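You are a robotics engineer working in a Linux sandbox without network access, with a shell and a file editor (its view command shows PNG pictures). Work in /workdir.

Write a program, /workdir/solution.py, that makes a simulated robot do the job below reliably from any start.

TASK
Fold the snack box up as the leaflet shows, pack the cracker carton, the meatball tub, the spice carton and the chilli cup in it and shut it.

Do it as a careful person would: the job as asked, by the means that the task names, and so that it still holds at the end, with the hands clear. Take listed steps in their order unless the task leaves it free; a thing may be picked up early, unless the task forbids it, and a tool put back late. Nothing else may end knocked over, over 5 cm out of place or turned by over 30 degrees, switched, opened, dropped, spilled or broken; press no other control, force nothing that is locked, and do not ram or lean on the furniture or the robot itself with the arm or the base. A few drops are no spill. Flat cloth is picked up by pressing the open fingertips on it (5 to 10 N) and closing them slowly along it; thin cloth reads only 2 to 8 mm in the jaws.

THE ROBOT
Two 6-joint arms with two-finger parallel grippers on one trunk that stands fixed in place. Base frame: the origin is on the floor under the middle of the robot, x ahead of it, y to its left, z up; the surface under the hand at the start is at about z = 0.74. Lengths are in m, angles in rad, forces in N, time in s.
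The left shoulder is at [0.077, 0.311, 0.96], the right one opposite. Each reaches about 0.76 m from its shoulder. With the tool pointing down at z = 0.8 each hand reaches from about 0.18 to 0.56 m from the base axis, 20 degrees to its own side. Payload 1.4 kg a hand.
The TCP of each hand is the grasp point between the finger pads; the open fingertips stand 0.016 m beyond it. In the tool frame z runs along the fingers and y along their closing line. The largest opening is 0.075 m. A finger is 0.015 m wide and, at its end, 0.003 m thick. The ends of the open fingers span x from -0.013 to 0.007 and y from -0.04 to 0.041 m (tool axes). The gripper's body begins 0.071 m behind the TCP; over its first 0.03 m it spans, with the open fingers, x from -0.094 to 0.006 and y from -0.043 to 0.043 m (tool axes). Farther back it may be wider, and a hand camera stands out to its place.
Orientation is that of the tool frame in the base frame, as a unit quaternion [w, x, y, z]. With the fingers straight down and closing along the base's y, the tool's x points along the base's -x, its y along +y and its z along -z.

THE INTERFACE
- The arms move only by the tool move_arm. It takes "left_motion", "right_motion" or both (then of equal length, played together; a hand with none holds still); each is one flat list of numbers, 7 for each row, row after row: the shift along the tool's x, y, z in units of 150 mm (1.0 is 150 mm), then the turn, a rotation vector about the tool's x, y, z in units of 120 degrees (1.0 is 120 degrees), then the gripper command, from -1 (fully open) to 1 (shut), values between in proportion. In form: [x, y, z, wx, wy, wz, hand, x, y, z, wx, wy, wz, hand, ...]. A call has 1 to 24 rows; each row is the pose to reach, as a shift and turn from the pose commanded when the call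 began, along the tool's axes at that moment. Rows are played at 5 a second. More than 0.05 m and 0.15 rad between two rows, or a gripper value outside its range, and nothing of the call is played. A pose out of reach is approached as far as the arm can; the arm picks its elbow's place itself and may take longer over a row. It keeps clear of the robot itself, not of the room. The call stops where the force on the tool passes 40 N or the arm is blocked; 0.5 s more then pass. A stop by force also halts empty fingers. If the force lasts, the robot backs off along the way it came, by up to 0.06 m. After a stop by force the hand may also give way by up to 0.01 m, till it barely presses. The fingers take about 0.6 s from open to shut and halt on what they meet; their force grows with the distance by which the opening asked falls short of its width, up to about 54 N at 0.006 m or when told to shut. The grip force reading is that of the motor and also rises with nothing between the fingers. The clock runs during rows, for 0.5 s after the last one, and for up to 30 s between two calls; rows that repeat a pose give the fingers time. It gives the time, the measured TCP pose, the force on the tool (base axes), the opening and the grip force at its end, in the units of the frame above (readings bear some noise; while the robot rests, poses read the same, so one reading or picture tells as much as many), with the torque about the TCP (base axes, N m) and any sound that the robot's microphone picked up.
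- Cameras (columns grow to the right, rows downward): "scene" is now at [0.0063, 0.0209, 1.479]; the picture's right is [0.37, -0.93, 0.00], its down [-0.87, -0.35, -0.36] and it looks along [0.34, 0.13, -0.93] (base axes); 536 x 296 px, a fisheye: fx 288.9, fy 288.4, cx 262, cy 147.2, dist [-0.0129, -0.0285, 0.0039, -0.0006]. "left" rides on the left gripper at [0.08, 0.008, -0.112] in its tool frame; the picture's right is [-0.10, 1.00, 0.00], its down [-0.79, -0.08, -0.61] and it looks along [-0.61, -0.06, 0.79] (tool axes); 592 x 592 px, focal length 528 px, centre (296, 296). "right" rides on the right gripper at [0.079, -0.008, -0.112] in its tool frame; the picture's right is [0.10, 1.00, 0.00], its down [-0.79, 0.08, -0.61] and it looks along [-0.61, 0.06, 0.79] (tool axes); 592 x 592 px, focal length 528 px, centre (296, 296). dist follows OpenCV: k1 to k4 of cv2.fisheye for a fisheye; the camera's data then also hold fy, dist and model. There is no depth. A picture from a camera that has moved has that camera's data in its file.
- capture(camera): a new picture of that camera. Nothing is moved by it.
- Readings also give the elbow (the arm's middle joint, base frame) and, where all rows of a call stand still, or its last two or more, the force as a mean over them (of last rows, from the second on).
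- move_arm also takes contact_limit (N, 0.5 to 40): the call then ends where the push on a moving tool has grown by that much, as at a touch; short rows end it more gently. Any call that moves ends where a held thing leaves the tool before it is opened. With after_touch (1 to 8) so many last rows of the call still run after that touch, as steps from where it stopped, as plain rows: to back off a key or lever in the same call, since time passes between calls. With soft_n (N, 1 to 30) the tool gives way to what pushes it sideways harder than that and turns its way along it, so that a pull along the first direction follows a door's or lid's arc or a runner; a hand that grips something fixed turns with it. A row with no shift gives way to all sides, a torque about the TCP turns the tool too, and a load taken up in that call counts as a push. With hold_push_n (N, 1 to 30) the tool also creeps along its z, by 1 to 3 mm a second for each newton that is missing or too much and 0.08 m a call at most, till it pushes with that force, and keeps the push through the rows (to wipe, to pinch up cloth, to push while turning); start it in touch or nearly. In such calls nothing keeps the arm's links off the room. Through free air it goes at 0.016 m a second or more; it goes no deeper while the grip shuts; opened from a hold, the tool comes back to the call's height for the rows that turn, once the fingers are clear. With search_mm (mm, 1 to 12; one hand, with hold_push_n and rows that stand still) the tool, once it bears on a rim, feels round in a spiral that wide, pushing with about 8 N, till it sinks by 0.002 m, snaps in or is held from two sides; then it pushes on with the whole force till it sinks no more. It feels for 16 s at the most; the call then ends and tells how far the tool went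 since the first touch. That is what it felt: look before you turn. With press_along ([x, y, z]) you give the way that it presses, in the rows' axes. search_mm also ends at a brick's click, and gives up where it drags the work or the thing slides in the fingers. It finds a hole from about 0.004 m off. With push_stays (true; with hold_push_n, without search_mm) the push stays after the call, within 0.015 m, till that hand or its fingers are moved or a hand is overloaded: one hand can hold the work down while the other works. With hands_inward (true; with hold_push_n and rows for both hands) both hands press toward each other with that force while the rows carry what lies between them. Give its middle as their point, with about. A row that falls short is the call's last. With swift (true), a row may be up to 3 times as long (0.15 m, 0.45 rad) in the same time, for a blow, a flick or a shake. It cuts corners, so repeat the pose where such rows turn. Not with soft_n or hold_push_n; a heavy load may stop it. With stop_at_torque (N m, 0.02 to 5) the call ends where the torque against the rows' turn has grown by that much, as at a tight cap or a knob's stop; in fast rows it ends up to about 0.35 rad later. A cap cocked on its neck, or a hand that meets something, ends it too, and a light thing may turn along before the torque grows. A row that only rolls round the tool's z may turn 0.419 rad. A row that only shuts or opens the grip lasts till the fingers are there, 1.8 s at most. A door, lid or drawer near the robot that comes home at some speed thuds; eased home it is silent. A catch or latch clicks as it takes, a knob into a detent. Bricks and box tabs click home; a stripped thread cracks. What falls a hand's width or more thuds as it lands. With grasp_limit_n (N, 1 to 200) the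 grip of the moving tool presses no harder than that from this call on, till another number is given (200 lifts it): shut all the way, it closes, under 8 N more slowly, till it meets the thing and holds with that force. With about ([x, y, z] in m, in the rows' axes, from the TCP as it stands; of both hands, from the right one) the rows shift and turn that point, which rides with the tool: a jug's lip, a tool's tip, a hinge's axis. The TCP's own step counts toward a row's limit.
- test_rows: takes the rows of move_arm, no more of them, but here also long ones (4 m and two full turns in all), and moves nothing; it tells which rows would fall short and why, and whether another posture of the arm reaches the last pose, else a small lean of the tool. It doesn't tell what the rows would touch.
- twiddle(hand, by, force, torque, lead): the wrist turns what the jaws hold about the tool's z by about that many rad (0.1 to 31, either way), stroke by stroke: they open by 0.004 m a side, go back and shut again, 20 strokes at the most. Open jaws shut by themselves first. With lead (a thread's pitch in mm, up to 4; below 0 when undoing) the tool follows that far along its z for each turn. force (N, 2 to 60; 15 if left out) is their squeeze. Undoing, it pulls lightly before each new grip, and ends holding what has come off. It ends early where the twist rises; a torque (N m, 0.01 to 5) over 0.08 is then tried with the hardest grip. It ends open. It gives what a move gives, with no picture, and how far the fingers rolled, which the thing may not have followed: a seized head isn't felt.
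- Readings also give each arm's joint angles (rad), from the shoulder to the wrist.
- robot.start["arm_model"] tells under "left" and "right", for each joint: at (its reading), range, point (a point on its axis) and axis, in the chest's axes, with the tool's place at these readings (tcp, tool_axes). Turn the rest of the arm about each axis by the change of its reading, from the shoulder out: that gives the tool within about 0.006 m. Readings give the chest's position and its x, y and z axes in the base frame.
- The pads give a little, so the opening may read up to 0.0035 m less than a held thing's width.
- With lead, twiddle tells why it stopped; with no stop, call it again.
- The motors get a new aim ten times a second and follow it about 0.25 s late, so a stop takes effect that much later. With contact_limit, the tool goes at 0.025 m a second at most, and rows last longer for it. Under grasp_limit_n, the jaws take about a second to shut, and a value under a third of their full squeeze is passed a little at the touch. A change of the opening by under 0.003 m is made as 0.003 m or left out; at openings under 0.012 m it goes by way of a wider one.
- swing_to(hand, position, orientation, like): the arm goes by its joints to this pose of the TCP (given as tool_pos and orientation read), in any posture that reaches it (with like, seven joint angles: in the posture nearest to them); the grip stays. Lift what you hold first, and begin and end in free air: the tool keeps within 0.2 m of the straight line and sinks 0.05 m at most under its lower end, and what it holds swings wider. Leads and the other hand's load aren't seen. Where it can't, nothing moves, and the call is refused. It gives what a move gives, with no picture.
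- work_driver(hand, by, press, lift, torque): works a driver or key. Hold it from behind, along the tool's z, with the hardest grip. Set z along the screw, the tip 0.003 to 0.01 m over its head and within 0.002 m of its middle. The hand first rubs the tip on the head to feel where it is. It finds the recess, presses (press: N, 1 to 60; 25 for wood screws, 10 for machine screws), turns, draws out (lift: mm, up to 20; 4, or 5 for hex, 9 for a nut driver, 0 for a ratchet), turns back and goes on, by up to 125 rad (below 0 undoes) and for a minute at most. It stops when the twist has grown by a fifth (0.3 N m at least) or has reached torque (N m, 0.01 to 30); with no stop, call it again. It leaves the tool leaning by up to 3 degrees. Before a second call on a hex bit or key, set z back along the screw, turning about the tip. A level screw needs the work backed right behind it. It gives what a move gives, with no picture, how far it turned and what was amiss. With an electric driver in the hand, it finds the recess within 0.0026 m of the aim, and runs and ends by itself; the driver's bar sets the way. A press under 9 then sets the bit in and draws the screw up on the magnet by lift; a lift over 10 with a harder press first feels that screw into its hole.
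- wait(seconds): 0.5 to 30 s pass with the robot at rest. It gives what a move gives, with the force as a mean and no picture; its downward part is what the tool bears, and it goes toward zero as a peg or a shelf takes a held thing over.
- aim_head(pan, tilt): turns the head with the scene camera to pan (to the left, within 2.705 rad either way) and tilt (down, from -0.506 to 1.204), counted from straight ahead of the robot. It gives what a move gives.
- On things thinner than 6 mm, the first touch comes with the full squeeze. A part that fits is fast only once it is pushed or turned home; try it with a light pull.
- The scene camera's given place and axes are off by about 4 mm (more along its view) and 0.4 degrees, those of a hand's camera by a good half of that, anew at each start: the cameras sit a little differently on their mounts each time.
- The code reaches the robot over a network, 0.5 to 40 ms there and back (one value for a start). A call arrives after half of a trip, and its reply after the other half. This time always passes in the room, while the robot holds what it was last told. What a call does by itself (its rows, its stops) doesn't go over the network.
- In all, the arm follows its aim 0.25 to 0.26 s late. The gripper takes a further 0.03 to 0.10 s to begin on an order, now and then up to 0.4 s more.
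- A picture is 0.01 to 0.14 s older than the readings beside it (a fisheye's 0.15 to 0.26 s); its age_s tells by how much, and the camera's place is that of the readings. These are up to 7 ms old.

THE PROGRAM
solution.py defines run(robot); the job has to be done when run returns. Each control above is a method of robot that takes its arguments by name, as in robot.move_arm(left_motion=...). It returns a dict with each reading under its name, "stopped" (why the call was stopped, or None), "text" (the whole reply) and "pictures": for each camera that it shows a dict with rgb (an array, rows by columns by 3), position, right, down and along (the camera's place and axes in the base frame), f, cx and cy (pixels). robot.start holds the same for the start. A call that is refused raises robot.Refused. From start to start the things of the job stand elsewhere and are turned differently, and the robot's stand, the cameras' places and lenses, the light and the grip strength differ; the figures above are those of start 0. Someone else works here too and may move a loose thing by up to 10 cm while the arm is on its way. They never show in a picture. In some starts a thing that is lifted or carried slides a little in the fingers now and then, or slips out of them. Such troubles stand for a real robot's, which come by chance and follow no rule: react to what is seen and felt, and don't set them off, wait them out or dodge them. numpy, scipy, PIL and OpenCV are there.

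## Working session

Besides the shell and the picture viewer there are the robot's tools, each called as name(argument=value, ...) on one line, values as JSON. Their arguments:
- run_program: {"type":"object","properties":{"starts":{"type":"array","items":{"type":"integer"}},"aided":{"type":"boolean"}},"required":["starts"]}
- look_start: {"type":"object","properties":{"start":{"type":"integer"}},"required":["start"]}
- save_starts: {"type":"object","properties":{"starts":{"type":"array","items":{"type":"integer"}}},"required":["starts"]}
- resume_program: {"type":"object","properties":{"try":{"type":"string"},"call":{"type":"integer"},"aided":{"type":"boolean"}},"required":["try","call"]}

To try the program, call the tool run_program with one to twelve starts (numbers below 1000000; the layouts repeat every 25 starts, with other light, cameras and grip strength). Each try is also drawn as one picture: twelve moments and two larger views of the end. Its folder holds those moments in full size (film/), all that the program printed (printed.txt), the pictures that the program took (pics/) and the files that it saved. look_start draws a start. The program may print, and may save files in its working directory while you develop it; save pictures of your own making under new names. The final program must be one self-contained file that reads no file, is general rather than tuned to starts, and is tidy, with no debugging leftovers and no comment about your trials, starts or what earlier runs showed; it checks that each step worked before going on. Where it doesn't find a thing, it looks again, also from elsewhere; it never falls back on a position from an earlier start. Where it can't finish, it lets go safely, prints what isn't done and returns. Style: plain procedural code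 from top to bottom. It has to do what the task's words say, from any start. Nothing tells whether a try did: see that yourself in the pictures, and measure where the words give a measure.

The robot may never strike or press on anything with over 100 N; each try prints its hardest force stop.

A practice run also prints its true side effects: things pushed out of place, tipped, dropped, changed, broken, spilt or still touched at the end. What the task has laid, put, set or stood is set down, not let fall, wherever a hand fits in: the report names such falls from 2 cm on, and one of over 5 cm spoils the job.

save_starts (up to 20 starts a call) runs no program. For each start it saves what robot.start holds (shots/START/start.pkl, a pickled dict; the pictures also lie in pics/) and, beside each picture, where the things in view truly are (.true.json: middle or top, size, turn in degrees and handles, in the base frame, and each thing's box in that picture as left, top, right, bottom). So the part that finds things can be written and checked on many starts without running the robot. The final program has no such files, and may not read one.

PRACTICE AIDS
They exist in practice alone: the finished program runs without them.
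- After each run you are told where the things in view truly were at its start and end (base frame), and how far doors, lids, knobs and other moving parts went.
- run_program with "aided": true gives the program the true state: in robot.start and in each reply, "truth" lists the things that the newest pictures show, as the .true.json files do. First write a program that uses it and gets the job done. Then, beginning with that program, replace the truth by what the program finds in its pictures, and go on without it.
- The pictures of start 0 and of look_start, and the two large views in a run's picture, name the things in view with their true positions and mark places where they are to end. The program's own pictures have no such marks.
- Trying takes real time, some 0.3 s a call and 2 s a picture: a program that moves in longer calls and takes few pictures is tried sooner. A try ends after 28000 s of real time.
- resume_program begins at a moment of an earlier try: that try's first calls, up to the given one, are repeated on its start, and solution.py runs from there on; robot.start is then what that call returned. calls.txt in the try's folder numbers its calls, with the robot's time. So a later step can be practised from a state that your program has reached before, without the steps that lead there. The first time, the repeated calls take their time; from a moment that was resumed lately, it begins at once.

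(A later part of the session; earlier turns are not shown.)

```bash
cd /workdir && cat src/k_job.py src/g_hold.py src/j_shut.py; cat exp2/x1.py exp2/dev.py
```

```text
# ------------------------------------------------------------------ the job

# For each stage of the work: between which places (x, y, yaw) the box is to stand, and how far it then reaches toward the board.
STATIONS = {"near side": ((385, -255, -5), (410, -215, 5), 225), "far side": ((360, -255, -5), (400, -215, 5), 225),
            "roll": ((355, -215, -5), (390, -185, 5), 118), "back": ((355, -235, -5), (390, -195, 5), 105),
            "far wing": ((363, -215, -23), (387, -185, -13), 105), "near wing": ((413, -205, -8), (437, -175, 2), 105),
            "packing": ((360, -175, -3), (385, -145, 10), 97), "shutting": ((345, -205, -8), (415, -130, 14), 85)}


def station(stage):
    """The limits of the box's place at a stage of the work: in the hands' reach, on the table, clear of board and leaflet."""
    low, high = np.array(STATIONS[stage][:2], float)
    high[1] = min(high[1], S["board"][:, 1].min() - STATIONS[stage][2])
    low[1] = min(low[1], high[1] - 25)
    if stage == "near side":
        low[0] = max(low[0], S["edge"] + 162)
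        high[0] = low[0] + 28
    high[0] = np.clip(S["things"]["leaflet"][:, 0].min() - 160, low[0] + 16, high[0])
    return low, high


def free_hands():
    for hand in HANDS:
        try:
            let_go(hand)
        except Trouble as trouble:
            print("While letting go:", trouble)


def attempt(panels, step, *arguments):
    """Do a step that moves the box or these panels, free the hands if it goes wrong, and see what came of it."""
    before = dict(S["angles"])
    try:
        step(*arguments)
    except Trouble as trouble:
        print("Trying again:", trouble)
        free_hands()
    look([name for name in CREASES if name in panels or abs(S["angles"][name] - before[name]) > 10], before)


def bring_to(stage):
    low, high = station(stage)
    for tries in range(7):
        leeway = max(2 * (stage == S.get("stage")), tries - 2) * vec(3, 3, 1)
        if (S["box"] > low - leeway).all() and (S["box"] < high + leeway).all():
            S["stage"] = stage
            return
        upright = any(S["angles"][end + " side"] > 60 for end in ENDS)
        attempt([], carry if upright else slide, (low + high) / 2)
    raise Trouble("the box could not be moved to where it can be worked on")


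def fold(panel, least, stage, step, *arguments):
    """Repeat a step till the panel stands at the least angle."""
    for _ in range(4):
        if S["angles"][panel] < least:
            if stage:
                bring_to(stage)
            attempt([panel], step, *arguments)
    if S["angles"][panel] < least:
        raise Trouble("the " + panel + " does not stay folded")


def learn_hands(count):
    """Calibrate both hands on the flat blank, and once more if the blank was moved meanwhile."""
    for _ in range(4):
        find_box([S["angles"]])
        was, errors = S["box"], {camera: known.copy() for camera, known in S["errors"].items()}
        try:
            for hand in HANDS:
                calibrate(hand, count)
                park()
            find_box([S["angles"]])
            if (abs(S["box"] - was) < (2.5, 2.5, 1)).all():
                S["calibrated"] = True
                return
        except Trouble as trouble:
            print("Trying again:", trouble)
        S["errors"] = errors
    raise Trouble("the hands' cameras could not be calibrated")


def get_ready():
    survey()
    learn_hands(6)
    bring_to("near side")
    learn_hands(11)


def fold_wings(least):
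    for end in ENDS:
        fold(end + " wing", 42, end + " wing", turn_wing, end)
        fold(end + " wing", least, end + " wing", flatten_wing, end)


def fold_up():
    for end in ("near", "far"):
        fold(end + " side", 13, end + " side", lift_side, end)
        fold(end + " side", 70, end + " side", raise_side, end)
    for end in ENDS:
        fold(end + " front ear", 68, "far side", turn_front_ear, end)
    fold("front wall", 30, "far side", raise_front_wall)
    for _ in range(5):
        if not (is_rolled() and S["seated"]):
            bring_to("roll")
            attempt(ROLLED, reseat_tabs if is_rolled() else roll_front_wall)
    if not is_rolled():
        raise Trouble("the front wall does not stay rolled")
    S["angles"].update({end + " front ear": 90 for end in ENDS})
    for end in ENDS:
        fold(end + " back ear", 60, "back", turn_back_ear, end)
        fold(end + " back ear", 84, "back", flatten_back_ear, end)
    fold("back wall", 15, "back", raise_back_wall)
    fold("lid", 28, "back", raise_lid)
    fold_wings(87)
    fold("flap", 45, "near wing", turn_flap)


def pack(name):
    for tries in range(6):
        locate(name)
        if is_packed(name):
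            return
        try:
            if tries < 5:
                transfer(name)
        except Trouble as trouble:
            print("Trying again:", trouble)
            free_hands()
            look()
            bring_to("packing")
    raise Trouble("the " + name + " is not in the box")


def pack_goods():
    """Pack the goods one by one, then see that they all still stand as they should."""
    bring_to("packing")
    find_goods()
    for name in [*GOODS, *GOODS]:
        pack(name)


def shut_box():
    for _ in range(5):
        if S["angles"]["back wall"] < 65:
            fold_wings(84)
            bring_to("shutting")
        fold("flap", 40, None, turn_flap)
        attempt(SHUT, shut_lid)
        if is_shut() and lid_covers_goods():
            return
    raise Trouble("the lid does not stay shut")


def run(robot):
    to_do = {"finding the box": get_ready, "folding it up": fold_up, "packing the goods": pack_goods, "shutting it": shut_box}
    try:
        begin(robot)
        for stage in list(to_do):
            to_do[stage]()
            del to_do[stage]
        print("The box is folded, packed and shut.")
        park()
    except Trouble as trouble:
        free_hands()
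        print("Stopped because", trouble, "- not done:", ", ".join(to_do) or "parking the arms")


# ------------------------------------------------------------------ holding and shifting the box


def box_in_place():
    """Whether the head still sees the box's edges, both those along and those across, where it saw them last."""
    view, (nudge, shown) = snap("scene"), S["seen"]
    view["nudge"] = nudge
    match_card(view, 6)
    along_x = abs(np.einsum("nij,nj->ni", placed_panels()[0][RIM_PANEL], np.cross(RIM_OUT, Z)) @ heading(S["box"][2])) > 0.7
    return all(found > 0.55 * expected - 4 for found, expected in (support([view], shown & way, False) for way in (along_x, ~along_x)))


def arrive(hand, goal):
    """Come through free air to an aim by the box, and see that the box is still where it was."""
    if abs(read_width(hand) - goal["width"]) > 4:
        set_jaws(hand, goal["width"])
    swing(hand, goal, rest=2)
    if not box_in_place():
        raise Trouble("the box is not where it was")


def press(hand, spot, axes, down, inward=0.0, width=0):
    """Come down on a spot of the box lightly with the fingertips, then bear on it, down and away from the front."""
    goal, force = at(spot, axes, width), rot(Z, S["box"][2]) @ vec(0, -inward, -down)
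    arrive(hand, moved(goal, 45 * Z))
    move(hand, [moved(goal, 15 * Z)])
    move(hand, [moved(goal, -3 * Z), moved(goal, -3 * Z, force=force)], step=5)
    move(hand, [dict(goal, tip=read_tip(hand), force=force)])
    if np.linalg.norm(read_tip(hand) - goal["tip"]) > 20:
        raise Trouble("the " + hand + " hand slipped off the box")


def ease(hand, goal):
    """Zero where an aim leaves the arm enough room to its limits and the trunk, else less."""
    return min(0, spare(hand, goal) - 0.15, (trunk_room(hand, joints_for(hand, goal), goal["width"]) - 20) / 200)


def reaching(spot, toward, by, roll=0):
    """The left tool's axes for a spot of the box, leant by so much, or otherwise where its reach or the trunk needs it."""
    return max([lean(toward, angle, roll) for angle in (*range(by, 50, 3), *range(by, -21, -3))], key=lambda axes: ease("left", at(spot, axes)))


def hold_front():
    """The left hand holds the box down by its flat front wall."""
    press("left", (0, 95, 2), reaching((0, 95, 2), 115, 32), 14)


def hold_wall_top(x=0, by=35, force=12):
    press("left", (x, 76, 53), tilted(-12, by), force, 2.5)


def hold_wall():
    """The left hand grips the rolled front wall and bears down on it."""
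    goal = at((5, 78, 28), tilted(-28, 0), 35)
    arrive("left", moved(goal, 60 * Z))
    move("left", [goal, dict(goal, width=15)])
    move("left", [dict(goal, width=9, squeeze=9)], rest=3, grasp_limit_n=25)
    move("left", [dict(goal, width=9, squeeze=9, force=-8 * Z)])


def let_go(hand):
    """Take the load off a hand where it stands, open what it grips and draw it back."""
    goal, width = S["aim"][hand], read_width(hand)
    here = aim(read_tip(hand), goal["axes"], width)
    if goal["force"].any():
        move(hand, [dict(here, width=goal["width"], squeeze=goal["squeeze"])], step=15)
    if goal["squeeze"] or (width > 1 and S["reply"][hand + "_grasp_force"] > 3):
        here = dict(here, width=min(OPEN, width + 20))
        move(hand, [here], rest=2)
    move(hand, [moved(backed(here, 3), 3 * Z), moved(backed(here, 25), 25 * Z)], step=15)


def with_box(place):
    """The way along which the right hand goes with the box to a new place; the box is then taken to be there."""
    first, goal, way = S["box"], S["aim"]["right"], []
    held = dict(goal, tip=to_box(goal["tip"]), axes=rot(Z, -first[2]) @ goal["axes"])
    for S["box"] in np.linspace(first, place, 3 + int(np.linalg.norm((place - first) * [1, 1, 4]) / 10)):
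        way.append(at(**held))
    return {"right": way}


def slide(place):
    """Slide and turn the flat blank under the open fingertips of the right hand."""
    first, grips = S["box"], [((x, -40, 2), lean(0, 0, roll)) for x in (0, -50, 50) for roll in (0, 90, 180, 270)]
    margins = [[ease("right", at(*grip, 70)) for S["box"] in (place, first)] for grip in grips]
    press("right", *grips[np.argmax(np.min(margins, axis=1))], 10, width=70)
    work(with_box(place + 0.05 * (place - first)), close=4)
    let_go("right")


def side_grip(end, y=0, leaning=0, height=25):
    s = ENDS[end]
    return end + " side", (s * (90.5 + height), y), 90 + s * (90 + leaning), -s


def take(grip, force, room=45, opening=30, hold=None):
    """Pinch a panel with the right hand; first the left one takes hold of the box, if it is to."""
    arrive("right", backed(pinching(grip, width=opening), room))
    if hold:
        hold()
    move("right", [pinching(grip, width=opening)], step=20)
    for _ in range(3):
        move("right", [pinching(grip)], rest=3, grasp_limit_n=force)
        if read_width("right") < 4:
            return
    raise Trouble("the jaws did not close on the " + grip[0])


def carry(place):
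    """Move the box by the upright side that is the easier to reach."""
    shift = np.r_[place[:2] - S["box"][:2], 0]
    grips = [side_grip(end, 10, height=30) for end in ENDS if S["angles"][end + " side"] > 60]
    grip = max(grips, key=lambda grip: min(spare("right", moved(pinching(grip), t * shift)) for t in (0, 1)))
    take(grip, 30)
    play(with_box(place))
    let_go("right")


# ------------------------------------------------------------------ shutting

def behind_wall(angle, by, width, out, force=(0, 0, 0)):
    """The aim that has the right hand's lower finger on the back wall's outside, so far out from its foot."""
    tip = on_panel("back wall", (-10, -BASE_Y - out, -2), {"back wall": angle})
    return at(tip, rot(X, by) @ tilted(-15, 0), width, -1, force)


def lower_lid():
    """One finger pushes the back wall upright, then the other brings the lid down till its wings are inside."""
    now = S["angles"]["back wall"]
    arrive("right", moved(behind_wall(now, 57, 8, 43), (0, -45, 8)))
    hold_wall_top(10, 50, 16)
    move("right", [moved(behind_wall(now, 57, 8, 43), -15 * Y)], step=10)
    shove("right", [behind_wall(angle, 57 + min(9, (angle - now) / 4), 8, 43, (0, 0.5, -0.125))
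                    for angle in np.linspace(now, 90, 9)[1:]], 10, close=2)
    push = min(8, np.linalg.norm(S["aim"]["right"]["force"]))
    for by, width in ((60, 20), (55, 35), (48, 50), (42, 60), (36, 62)):
        play(braced("right", [behind_wall(90, by, width, 38, (0, push, -3))]))
    move("right", [at((-12, -85, 35), rot(X, 38) @ tilted(-15, 0), 64, -1, 1.5 * Y)])
    here = to_box(read_tip("left"))
    move("left", [at(spot, tilted(-10, 50)) for spot in (here, here + (0, 6, 6), (-12, 115, 70), (-12, 110, 100))], step=12)


def shut_lid():
    """The left finger bends the flap in behind the front wall and guides it down while the right hand presses the lid."""
    behind = at((-12, -85, 35), rot(X, 38) @ tilted(-15, 0), 64, -1)

    def on_lid(z, by, forward, down):
        return at((-12, -84 + 68 * np.cos(np.radians(by)), z), rot(X, by) @ tilted(-15, 0), 68, 1, (0, forward, -down))

    if S["angles"]["back wall"] < 65:
        lower_lid()
    else:
        arrive("right", moved(behind, (0, -25, 25)))
        arrive("left", at((-12, 120, 110), tilted(-10, 50)))
        move("right", [behind], step=8)
    S["angles"].update({"back wall": 86, "lid": 72})
    for y, z, by in ((92, 94, 50), (84, 86, 50), (74, 81, 48), (64, 79, 43), (56, 78, 38), (54, 70, 33)):
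        work({"left": [at((-12, y, z), tilted(-10, by))], "right": [behind]}, firm=4.5, close=3)
    push, steep = min(4, read_push("left") @ rot(Z, S["box"][2]) @ -Y), tilted(-10, 33)
    for low, z, by, down in ((62, 68, 34, 2), (56, 62, 30, 5), (52, 58, 28, 7), (50, 55, 26, 9)):
        play({"left": [at((-12, 57, low), steep, force=-push * Y)], "right": [on_lid(z, by, push, down)]})
    if to_box(read_tip("right", 1))[2] > 66:
        move("right", [on_lid(72, 34, 0, 0), behind], step=8)
        move("left", [at((-12, y, z), steep) for y, z in ((57, 70), (85, 85), (120, 100))], step=10)
        raise Trouble("the flap does not go in")
    inside = to_box(read_tip("left"))[1]
    for share, z in ((0.5, 52), (0, 58), (0, 68)):
        play({"left": [at((-12, 76 + share * (inside - 76), z), steep, force=-share * push * Y)], "right": [on_lid(53, 26, share * push, 9)]})
    move("left", [at((0, 95, 100), steep)], step=12)
    move("left", [at((0, 58, 105), tilted(-10, 30))])
    move("left", [at((0, 58, z), tilted(-10, 30), force=-down * Z) for z, down in ((70, 0), (60, 4), (52, 10))], step=6, rest=1)
    S["angles"].update(SHUT)
    easy = dict(S["aim"]["right"], force=0 * Z)
    move("right", [easy, moved(easy, (0, -12, 10)), moved(easy, (0, -40, 60))], step=12)
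    let_go("left")


def lid_covers_goods():
    """Whether the head sees nothing but card where the box's opening is."""
    view = snap("scene")
    return sample(np.float32(card_mask(view)), project(view, from_box(np.moveaxis(np.mgrid[-75:76:5, -65:66:5, 53:54], 0, -1)[:, :, 0]))).mean() > 0.95
import dev
from dev import *
def show(tag):
    A=true_angles(); print(D['n'],tag,' '.join(f'{k}={A[NM[k]]:.0f}' for k in('FW','WT','IW','Sn','Efn','Sf','Eff')),'F',read_push('left',-1)@rot(Z,S['box'][2]))
def body():
    dev.find_box([S['angles']]) if 0 else None
    dev.box_in_place=lambda:True
    grip, now = side_grip("far", -50, -22), S["angles"]
    def rolling(wall, curl, off=0):
        slope = wall + curl
        folds = {"front wall": wall, "wall top": min(90, 0.85 * curl), "inner wall": curl - min(90, 0.85 * curl)}
        tip, inside = (on_panel("inner wall", (0, 174, z - off), folds) for z in (-1, 0))
        by, width, force = (np.interp(slope, (60, 105, 118, 135, 150, 165, 180, 195), values) for values in (
            (42, 28, 28, 22, 16, 10, 5, 0), (0, 0, 5, 25, 45, 55, 55, 50), (1, 2, 3, 3, 5, 5, 6, 4)))
        return at(tip, tilted(-30, by), width, -1, (off == 0) * force * (inside - tip))
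    wall, curl = now["front wall"], min(105, now["wall top"] + now["inner wall"])
    take(grip, 40)
    move("right", [pinching(grip, {"far side": 84}, force=-14 * Z)], step=10)
    arrive("left", rolling(wall, curl, 40))
    move("left", [rolling(wall, curl, 5)], step=10)
    shove("left", [rolling(angle, curl) for angle in np.linspace(wall, 90, 6)], 5)
    move("right", [pinching(grip, {"far side": 89}, force=-16 * Z)], step=10)
    for angle in np.linspace(curl, 88, 6)[1:]:
        shove("left", [rolling(90, angle)], 9); show('curl')
    def soft(w,c,f):
        g=rolling(w,c); play(braced('left',[dict(g,force=f*unit(g['force']))]*2)); show(f'{w} {c} {f}')
    for k in range(2):
        soft(90,80,1.5); soft(90,92,3); soft(90,100,4)
    soft(90,92,2); soft(90,100,4); soft(90,92,2); soft(90,100,4)
    for k in range(2):
        g=rolling(80,105); play(braced('left',[dict(g,force=rot(Z,S['box'][2])@vec(0,2.5,-5))]*2)); show('out')
        soft(85,90,2.5); soft(90,90,3); soft(90,100,4)
"""dev harness: loads src/*.py into one namespace, logs calls with the truth, saves state after every look"""
import sys,glob,pickle,copy,traceback,time,os
for _f in sorted(glob.glob('/workdir/src/*.py')): exec(compile(open(_f).read(),_f,'exec'),globals())
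np.set_printoptions(precision=1,suppress=True,linewidth=200)
D={}
NM={'Sf':'far side','Sn':'near side','Eff':'far front ear','Efn':'near front ear','FW':'front wall','WT':'wall top','IW':'inner wall','Ebf':'far back ear','Ebn':'near back ear','BW':'back wall','L':'lid','Wf':'far wing','Wn':'near wing','LF':'flap'}
AB={v:k for k,v in NM.items()}
SH={'right side':'Sn','left side':'Sf','right front ear':'Efn','left front ear':'Eff','right back ear':'Ebn','left back ear':'Ebf','front wall':'FW','wall top':'WT','inner wall':'IW','back wall':'BW','lid':'L','lid flap':'LF','right lid wing':'Wn','left lid wing':'Wf'}
def true_angles(T=None): T=T or D['truth']; return {NM[v]:T['snack box '+k]['now'] for k,v in SH.items() if 'snack box '+k in T}
def true_box(T=None): b=(T or D['truth'])['snack box']; return vec(b['centre'][0]*1000,b['centre'][1]*1000,wrap(b['yaw']-180))
def where():
    return '>'.join(f'{f.name}:{f.lineno}' for f in traceback.extract_stack() if '/src/' in f.filename and f.name not in('move','play','run','attempt','fold','fold_up','call','get_ready'))
def state(T=None):
    T=T or D['truth']
    if 'snack box' not in T: return ''
    A=true_angles(T); return ' '.join(f'{k}={A[v]:.0f}' for k,v in NM.items() if abs(A.get(v,0))>0.6)+' box %.0f %.0f y%.0f'%tuple(true_box(T))+' z%.0f t%s'%(T['snack box']['centre'][2]*1000-741,T['snack box']['tilt'])
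_call=call
def call(name,**a):
    r=_call(name,**a); D['n']+=1
    for t in r.get('truth',[]): D['truth'][t['name']]=t
    e={k:v for k,v in r.items() if k not in('pictures','arm_model','truth','text')}; e.update(n=D['n'],name=name,truth=dict(D['truth']),where=where(),sent0=dict(S.get('sent',{})),args=a)
    if name=='move_arm':
        try: e['hands']={h:(to_box(read_tip(h)),to_box(read_tip(h,1)),to_box(read_tip(h,-1)),read_width(h),r[h+'_grasp_force']) for h in HANDS}; e['moved']=[h for h in HANDS if h+'_motion' in a]
        except KeyError: pass
    if name=='capture': D['last']=r['pictures'][a['camera']]
    D['log'].append(e)
    if name in('move_arm','swing_to','wait'):
        for l in r['text'].split('\n'):
            if l and not l.startswith(('left_','right_','chest','head','time_s','left joints','right joints','truth','stops so far')): print('\n  >>',D['n'],e['where'],l[:110])
    return r
_play=play
def play(ways,*a,**k):
    _play(ways,*a,**k)
    if D['log']: D['log'][-1]['push']={h:(read_push(h,S['aim'][h]['finger'])@rot(Z,S['box'][2]),to_box(S['aim'][h]['tip']),S['aim'][h]['finger']) for h in HANDS}
def plain(): return copy.deepcopy({k:v for k,v in S.items() if k not in('robot','reply')})
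def mark(tag=''):
    D['marks'][D['n']]=(plain(),{k:v for k,v in S['reply'].items() if k not in('pictures','text','truth')},dict(D['truth']),D['fold'])
def pack_view(v): return dict(camera=v['camera'],picture=dict(v['lens'],rgb=cv2.imencode('.png',v['lens']['rgb'])[1]),clear=np.packbits(v['clear']))
_fit=fit_box
def fit_box(views,doubtful):
    s=plain(); ok=_fit(views,doubtful)
    if not os.environ.get('DRY'): pickle.dump((s,[pack_view(v) for v in views],doubtful,dict(D['truth'])),open('fit%03d.pkl'%D['n'],'wb'))
    if not ok: print('  fit not borne out',len(views),support(views),[(AB[n],support(views,rims_of(family(n)))) for n in doubtful])
    return ok
_look=look
def look(doubtful=(),before=None):
    t=time.time()
    try: _look(doubtful,before)
    except Trouble as e:
        if not D['truth'] or not D['cheat']: raise
        print('  LOOK FAILED',e)
    if D['truth']:
        A=true_angles(); err={AB[n]:round(S['angles'][n]-A[n]) for n in A if abs(S['angles'][n]-A[n])>3}
        off=S['box']-true_box()-(S.get('gauge',0))
        print(D['n'],'t=%.0f'%S['reply']['time_s'],state(),'| off',off,err or '','%.0fs'%(time.time()-t))
        if D['cheat'] and S['calibrated']:
            S['angles'].update({n:A[n] for n in A if abs(S['angles'][n]-A[n])>6})
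            if (abs(off)>[8,8,3]).any(): print('  CHEAT pose'); S['box']=true_box()+S.get('gauge',0)
    else: print(D['n'],'t=%.0f'%S['reply']['time_s'],' '.join(f"{k}={S['angles'][v]:.0f}" for k,v in NM.items() if abs(S['angles'][v])>2),'box',S['box'])
    mark()
_cal=calibrate
def calibrate(h,c):
    t=time.time(); v=_cal(h,c); e=S['errors'][h]
    if D['truth']: S['gauge']=S['box']-true_box()
    print(D['n'],'cal',h,len(v),support(v),'joints',np.degrees(e[:6]),'base',e[12:15],'lag',np.degrees(S['lag'][h]).round(2),'nudge %.2f'%np.std([x['nudge'][:3] for x in v]),'%.0fs'%(time.time()-t))
_survey=survey
def survey():
    _survey(); L=S['things']['leaflet']; print(D['n'],'survey edge',S['edge'],'board low %.0f'%S['board'][:,1].min(),'leaflet',L[0,:2],L[-41,:2],'box',S['box'],state()); mark()
_attempt=attempt
def attempt(panels,step,*a):
    key=(step.__name__,str(a)); D['tries'][key]=D['tries'].get(key,0)+1
    if step.__name__ not in('carry','slide') and D['tries'][key]>D['most']: raise Trouble('dev: too many tries of %s'%(key,))
    print('#',D['n'],step.__name__,*[np.round(x) if isinstance(x,np.ndarray) else x for x in a],end=' '); return _attempt(panels,step,*a)
_fold=fold
def fold(panel,*a):
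    D['fold']+=1
    if D['stop'] and D['stop']==a[2].__name__: raise Trouble('dev stop')
    if S['angles']['inner wall']<90 or 'front' not in panel: _fold(panel,*a)
def good_truth(name): t=D['truth'].get(name); return vec(1000*t['centre'][0],1000*t['centre'][1],t['yaw']),round(t['foot_top_z'][0]*1000-740),t['tilt']
_sight=sight
def sight(view,name,near,reach):
    p=_sight(view,name,near,reach); s=match_good(view,name,p,3,floor_at(p),[p[2]])[1] if p is not None else match_good(view,name,near,reach,floor_at(near),range(0,360,10))[1]
    o=''
    if name in D['truth']:
        t,z,tilt=good_truth(name); o='z%d t%s '%(z,tilt)
        if p is not None: e=p-t-S.get('gauge',0); e[2]=wrap(e[2])*(not is_round(name)); o+='err %s'%e
    print(D['n'],'sight',name[:3],'%.2f'%s,o,'' if p is None or floor_at(p)!=CARD else 'in box %s'%to_box(vec(*p[:2],0))[:2]); return p
_pack=pack
def pack(name):
    _pack(name); mark(); print(D['n'],'t=%.0f'%S['reply']['time_s'],'packed',name)
def go(robot,at=None,cheat=True,stop=None,body=None,most=2):
    if not os.environ.get('DRY'): sys.stdout=open('log.txt','w',buffering=1)
    D.update(n=0,log=[],truth={},marks={},fold=0,first=0,cheat=cheat,stop=stop,tries={},most=most); t=time.time(); g=globals()
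    for x in robot.start.get('truth',[]): D['truth'][x['name']]=x
    if at:
        D['marks']={k:v for k,v in pickle.load(open(glob.glob(f'/workdir/runs/{at[0]}*')[0]+'/marks.pkl','rb')).items() if k<=at[1]}
        s,r,D['truth'],D['first']=copy.deepcopy(D['marks'][at[1]]); D['n']=at[1]
        g['begin']=lambda robot:(S.update(goods={}),S.update(s),S.update(robot=robot,reply=robot.start if 'left_tool_pos' in robot.start else r))
        if D['first']: g['get_ready']=lambda:None
    try:
        if body: begin(robot); body()
        else: run(robot)
    except Exception as e: print('FAIL',e,'' if isinstance(e,Trouble) else traceback.format_exc()[-900:])
    finally:
        print('END',D['n'],'t=%.0f'%S['reply']['time_s'],'real %.0fs'%(time.time()-t),state())
        pickle.dump(D['marks'],open('marks.pkl','wb')); pickle.dump(D['log'],open('log.pkl','wb'))
```

```bash
cd /workdir && cat tools/ed.py tools/build.sh tools/dry2.py; cat tools/ls2.py; ls runs | tail -12
```

```text
def sub(p,*pairs):
    p='/workdir/'+(p if '/' in p else 'src/'+p); s=open(p).read()
    for a,b in pairs:
        assert s.count(a)==1,(p,a,s.count(a)); s=s.replace(a,b)
    open(p,'w').write(s)
def between(p,a,b,new):
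    p='/workdir/'+(p if '/' in p else 'src/'+p); s=open(p).read(); i=s.index(a); j=s.index(b,i) if b else len(s)
    open(p,'w').write(s[:i]+new+s[j:])
#!/bin/bash
cat /workdir/src/*.py > /workdir/${1:-solution.py}; python3 -m pyflakes /workdir/${1:-solution.py} 2>/dev/null; python3 -m py_compile /workdir/${1:-solution.py}; wc -l /workdir/${1:-solution.py}
"""kinematic dry run of the src program over the saved layouts, with the guard model"""
import sys,os,json; os.environ['DRY']='1'
sys.path[:0]=['/workdir/tools','/workdir/exp2']
import dev,guard as G,kin
from dev import *
g=vars(dev); os.makedirs('/workdir/tmp/dry',exist_ok=True); os.chdir('/workdir/tmp/dry')
W={}
def warn(kind,val):
    k=(where().split('>',1)[-1] if where().startswith('bring') else where(),kind); W[k]=min(W.get(k,1e9),val)
def quat(R): q=Rotation.from_matrix(R).as_quat(); return [q[3],*q[:3]]
def settle(h,goal):
    tcp,ax=links(h,joints_for(h,goal))[3:]; S['reply'].update({h+'_tool_pos':tcp/1000,h+'_orientation':quat(ax),h+'_gripper_width':goal['width']/1000,h+'_grasp_force':0})
def play(ways,*a,**k):
    P={h:commands(h,w) for h,w in ways.items()}; tree=KDTree(np.vstack(list(S['things'].values()))) if S['things'] else None; free='swing' in where()
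    for i in range(len(next(iter(ways.values())))):
        for h in ways: S['sent'][h],S['aim'][h]=P[h][i],ways[h][i]
        c={h:(S['sent'][h][0]/1000,S['sent'][h][1],max(0,S['aim'][h]['width']-S['aim'][h]['squeeze'])/1000) for h in HANDS}
        for h in ways:
            q=joints_at(h,*S['sent'][h]); m=min((q-JOINT_LOW).min(),(JOINT_HIGH-q).min(),(q[2]-0.3)/2)
            if m<0.03: warn(h+' limit j%d'%(1+np.argmin(np.minimum(q-JOINT_LOW,JOINT_HIGH-q)-[0,0,.27,0,0,0])),np.degrees(m)); continue
            try:
                b=G.bodygap(h,*c[h])
                if b<12: warn(h+' body',b)
            except TypeError: warn(h+' ik',0)
            if tree and not free:
                m,r=arm_balls(h,joints_for(h,ways[h][i]),ways[h][i]['width'],true=True); d=(tree.query(m)[0]-r).min()
                if d<5: warn(h+' things',d)
        try:
            a_=G.armgap(c['left'],c['right'])
            if a_<12: warn('arms',a_)
        except TypeError: pass
    for h in ways: settle(h,ways[h][-1])
class R:
    class Refused(Exception): pass
    def __init__(s,st): s.start=st
    def __getattr__(s,a): return lambda **k:{'text':''}
def arrive(h,goal):
    set_jaws(h,goal['width']); swing(h,goal)
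def look(*a): park()
g.update(pack_goods=lambda:bring_to("packing"),shut_box=lambda:None)
def survey():
    n=CUR[0]; f=f'/workdir/tmp/lay{n}.pkl'; S['angles']=dict.fromkeys(CREASES,0.); S['box']=vec(400,-200,0)
    if not os.path.exists(f):
        v=view_of('scene',S['robot'].start['pictures']['scene']); pickle.dump((search_box(v,range(-180,180,3))[0],find_table_edge(v),find_board(v),find_leaflet(v)),open(f,'wb'))
    S['box'],S['edge'],S['board'],L=pickle.load(open(f,'rb')); S['things']={'leaflet':L,'board':board_points(35)}; park()
    if n in(2,14,17,21): S['things']['leaflet']=leaflet_points(max(560,S['edge']+390),-180,0,*np.mgrid[-0.5:0.51:0.025,0:1.01:0.025].reshape(2,-1))
CUR=[0]
def attempt(panels,step,*a):
    try: step(*a)
    except Trouble as e: warn(step.__name__+' TROUBLE '+str(e),0); raise
    park()
    if step is slide:
        P=card_points(); warn('slid to %s'%S['box'].round(),0) if (abs(S['box']-a[0])>(20,20,8)).any() else 0
_wb=ways_with_box
def ways_with_box(hands,place):
    first=S['box']; t=KDTree(np.vstack([board_points(5)]+[S['things'].get('leaflet',board_points(5))]))
    for S['box'] in np.linspace(first,place,12)[1:]:
        d=t.query(card_points(30))[0].min()
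        if d<15: warn('card to things',d)
    S['box']=first; return _wb(hands,place)
g.update(play=play,arrive=arrive,look=look,survey=survey,learn_hands=lambda c:None,attempt=attempt,ways_with_box=ways_with_box,read_push=lambda *a:np.zeros(3))
if len(sys.argv)>2: exec(open(sys.argv[2]).read())
A={}
for n in eval(sys.argv[1]):
    CUR[0]=n; W.clear(); S.clear(); st=pickle.load(open(f'/workdir/shots/{n}/start.pkl','rb')); st['text']=''
    D.update(n=0,log=[],truth={},marks={},fold=0,first=0,cheat=False,tries={},most=9,stop=os.environ.get('STOP'))
    try: run(R(st))
    except Trouble as e:
        if 'dev stop' not in str(e): print(n,'FAIL',e,state())
    for k,v in W.items(): A.setdefault(k,[]).append(f'{n}:{v:.0f}')
for k,v in A.items(): print(k[0][-70:],'|',k[1],'|',' '.join(v))
"ls2.py RUN [starts]: one line per attempt with only what changed; troubles kept"
import sys,glob,re
for d in sorted(glob.glob(f'/workdir/runs/{sys.argv[1]}_start*'),key=lambda d:int(d.split('start')[-1])):
    if len(sys.argv)>2 and sys.argv[2]!='-' and d.split('start')[-1] not in sys.argv[2].split(','): continue
    lo=int(sys.argv[3]) if len(sys.argv)>3 else 0; hi=int(sys.argv[4]) if len(sys.argv)>4 else 1e9
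    print('==',d.split('_')[-1]); was={}; out=[]; n=0
    for l in open(d+'/log.txt'):
        l=l.strip(); m=re.match(r'(?:# |>> )?(\d+) ',l)
        if m: n=int(m[1])
        if not l or ' cal ' in l or ' packed ' in l or 'not borne' in l and not l.startswith('#') and 't=' not in l: continue
        m=re.search(r'(\d+) t=\d+ (.*?)box (\S+ \S+ y\S+) z\S+ t\S+( \| off \[(.*?)\] (\{.*\})?)?',l)
        if m:
            A={k:int(v) for k,v in re.findall(r'(\w+)=(-?\d+)',m[2])}; ch=' '.join(f'{k}{A.get(k,0)}' for k in {**was,**A} if abs(A.get(k,0)-was.get(k,0))>2); was={k:(A.get(k,0) if abs(A.get(k,0)-was.get(k,0))>2 else was.get(k,0)) for k in {**was,**A}}
            off=[float(x) for x in m[5].split()] if m[5] else [0]; err={k:v for k,v in eval(m[6] or '{}').items() if abs(v)>6}
            l=l[:m.start()]+ch+(' @'+m[3] if re.search('carry|slide|END',l) else '')+(' OFF%s'%off if max(map(abs,off))>4 else '')+(' ERR%s'%err if err else '')
        if ' sight ' in l:
            s=re.search(r'sight (\w+) (\S+)(.*)',l); e=re.search(r'err \[(.*?)\]',l)
            if float(s[2])>0.66 and e and max(abs(float(x)) for x in e[1].split())<5: continue
        l=re.sub(r'\[.*?\] ?(?=.*@)','',l) if re.search('carry|slide',l) else l
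        l=re.sub(r'stopped in row \d+ |; the commanded pose.*| \(the readings are.*| \(hand on something.*|the (left|right|left or right) arm stopped.*','',l); l=re.sub(r'fit not borne out.*?\]','?',l).replace('Trying again: the','T:').replace('# ','').replace("'",'').replace('front_','f').replace('back_','b').replace('flatten_','fl_').replace('turn_','t_').replace('raise_','r_')
        if lo<=n<=hi and 'heard: click' not in l: out.append(re.sub(r' +',' ',l)[:150])
    print(' ; '.join(out))
097_start4
098_start4
099_start4
100_start4
101_start4
102_start0
102_start15
102_start18
102_start23
102_start5
102_start8
103_start18
```

```bash
cd /workdir && cat runs/103_start18/log.txt; python3 tools/ls2.py 102 18 400 700
```

```text
495 curl FW=90 WT=9 IW=7 Sn=73 Efn=92 Sf=89 Eff=90 F [-0.3 -1.5 -0.1]
497 curl FW=91 WT=19 IW=12 Sn=73 Efn=95 Sf=89 Eff=90 F [ 0.6 -4.4 -3.2]
498 curl FW=91 WT=38 IW=13 Sn=74 Efn=101 Sf=89 Eff=90 F [ 0.5 -3.4 -4.1]
499 curl FW=91 WT=59 IW=13 Sn=79 Efn=108 Sf=89 Eff=91 F [ 0.6 -1.9 -5. ]
500 curl FW=90 WT=81 IW=12 Sn=88 Efn=108 Sf=89 Eff=90 F [ 0.4  0.1 -5.4]
501 90 80 1.5 FW=90 WT=78 IW=8 Sn=87 Efn=100 Sf=89 Eff=90 F [-0.7  0.1 -0.7]
502 90 92 3 FW=90 WT=82 IW=9 Sn=88 Efn=99 Sf=89 Eff=90 F [ 1.  -0.9 -4.4]
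503 90 100 4 FW=90 WT=92 IW=13 Sn=90 Efn=96 Sf=89 Eff=90 F [ 0.7 -0.  -4.6]
504 90 80 1.5 FW=90 WT=81 IW=7 Sn=88 Efn=92 Sf=89 Eff=90 F [-0.8  0.1 -0.6]
505 90 92 3 FW=89 WT=89 IW=8 Sn=89 Efn=91 Sf=89 Eff=90 F [ 0.2  0.2 -2.7]
506 90 100 4 FW=88 WT=94 IW=13 Sn=90 Efn=90 Sf=90 Eff=90 F [ 0.7  0.  -4.5]
507 90 92 2 FW=89 WT=94 IW=9 Sn=90 Efn=90 Sf=90 Eff=90 F [-0.4 -0.  -1.4]
508 90 100 4 FW=88 WT=95 IW=13 Sn=90 Efn=90 Sf=90 Eff=90 F [ 0.   0.9 -3.1]
509 90 92 2 FW=88 WT=95 IW=10 Sn=90 Efn=90 Sf=90 Eff=90 F [-1.4  1.2  0.3]
510 90 100 4 FW=87 WT=96 IW=12 Sn=90 Efn=89 Sf=90 Eff=89 F [ 0.6  0.  -4.6]
511 out FW=87 WT=96 IW=16 Sn=90 Efn=90 Sf=90 Eff=90 F [-1.7  4.3 -1.8]
512 85 90 2.5 FW=86 WT=92 IW=10 Sn=89 Efn=89 Sf=89 Eff=89 F [-1.1  1.1 -0.1]
513 90 90 3 FW=86 WT=91 IW=10 Sn=89 Efn=90 Sf=89 Eff=89 F [ 0.1  0.1 -2.2]
514 90 100 4 FW=87 WT=95 IW=15 Sn=90 Efn=90 Sf=90 Eff=90 F [ 0.6  0.3 -3.8]
515 out FW=87 WT=96 IW=18 Sn=90 Efn=90 Sf=90 Eff=90 F [-1.1  3.9 -2.2]
516 85 90 2.5 FW=86 WT=93 IW=12 Sn=89 Efn=89 Sf=89 Eff=89 F [-1.   0.9 -0.2]
517 90 90 3 FW=87 WT=92 IW=12 Sn=89 Efn=90 Sf=89 Eff=89 F [ 0.4 -0.5 -2.8]
518 90 100 4 FW=87 WT=94 IW=17 Sn=90 Efn=90 Sf=89 Eff=90 F [ 0.2  0.5 -3.3]
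END 518 t=978 real 92s Sf=89 Sn=90 Eff=90 Efn=90 FW=87 WT=94 IW=17 box 381 -204 y1 z0 t0
== start18
414 t_fear near Efn75 ; 439 r_fwall Sn74 FW45 ; 465 carry @381 -203 y0 ; 480 roll_fwall ; >> 511 roll_fwall:179>shove:349 (left hand): the force on the tool passed its limit at 40 N ; Trying again:  ; Sn78 WT46 FW42 IW22 ERR{WT: 12, IW: -10} ; 526 carry @385 -194 y0 ; 542 roll_fwall Trying again: what the left hand pushes does not give way ; Eff79 Efn78 WT52 FW52 IW26 ; 588 roll_fwall Trying again: what the left hand pushes does not give way ;  ERR{WT: 8, IW: -9} ; 636 roll_fwall Trying again: what the left hand pushes does not give way ;  ERR{IW: -8} ; 684 roll_fwall Trying again: what the left hand pushes does not give way
```

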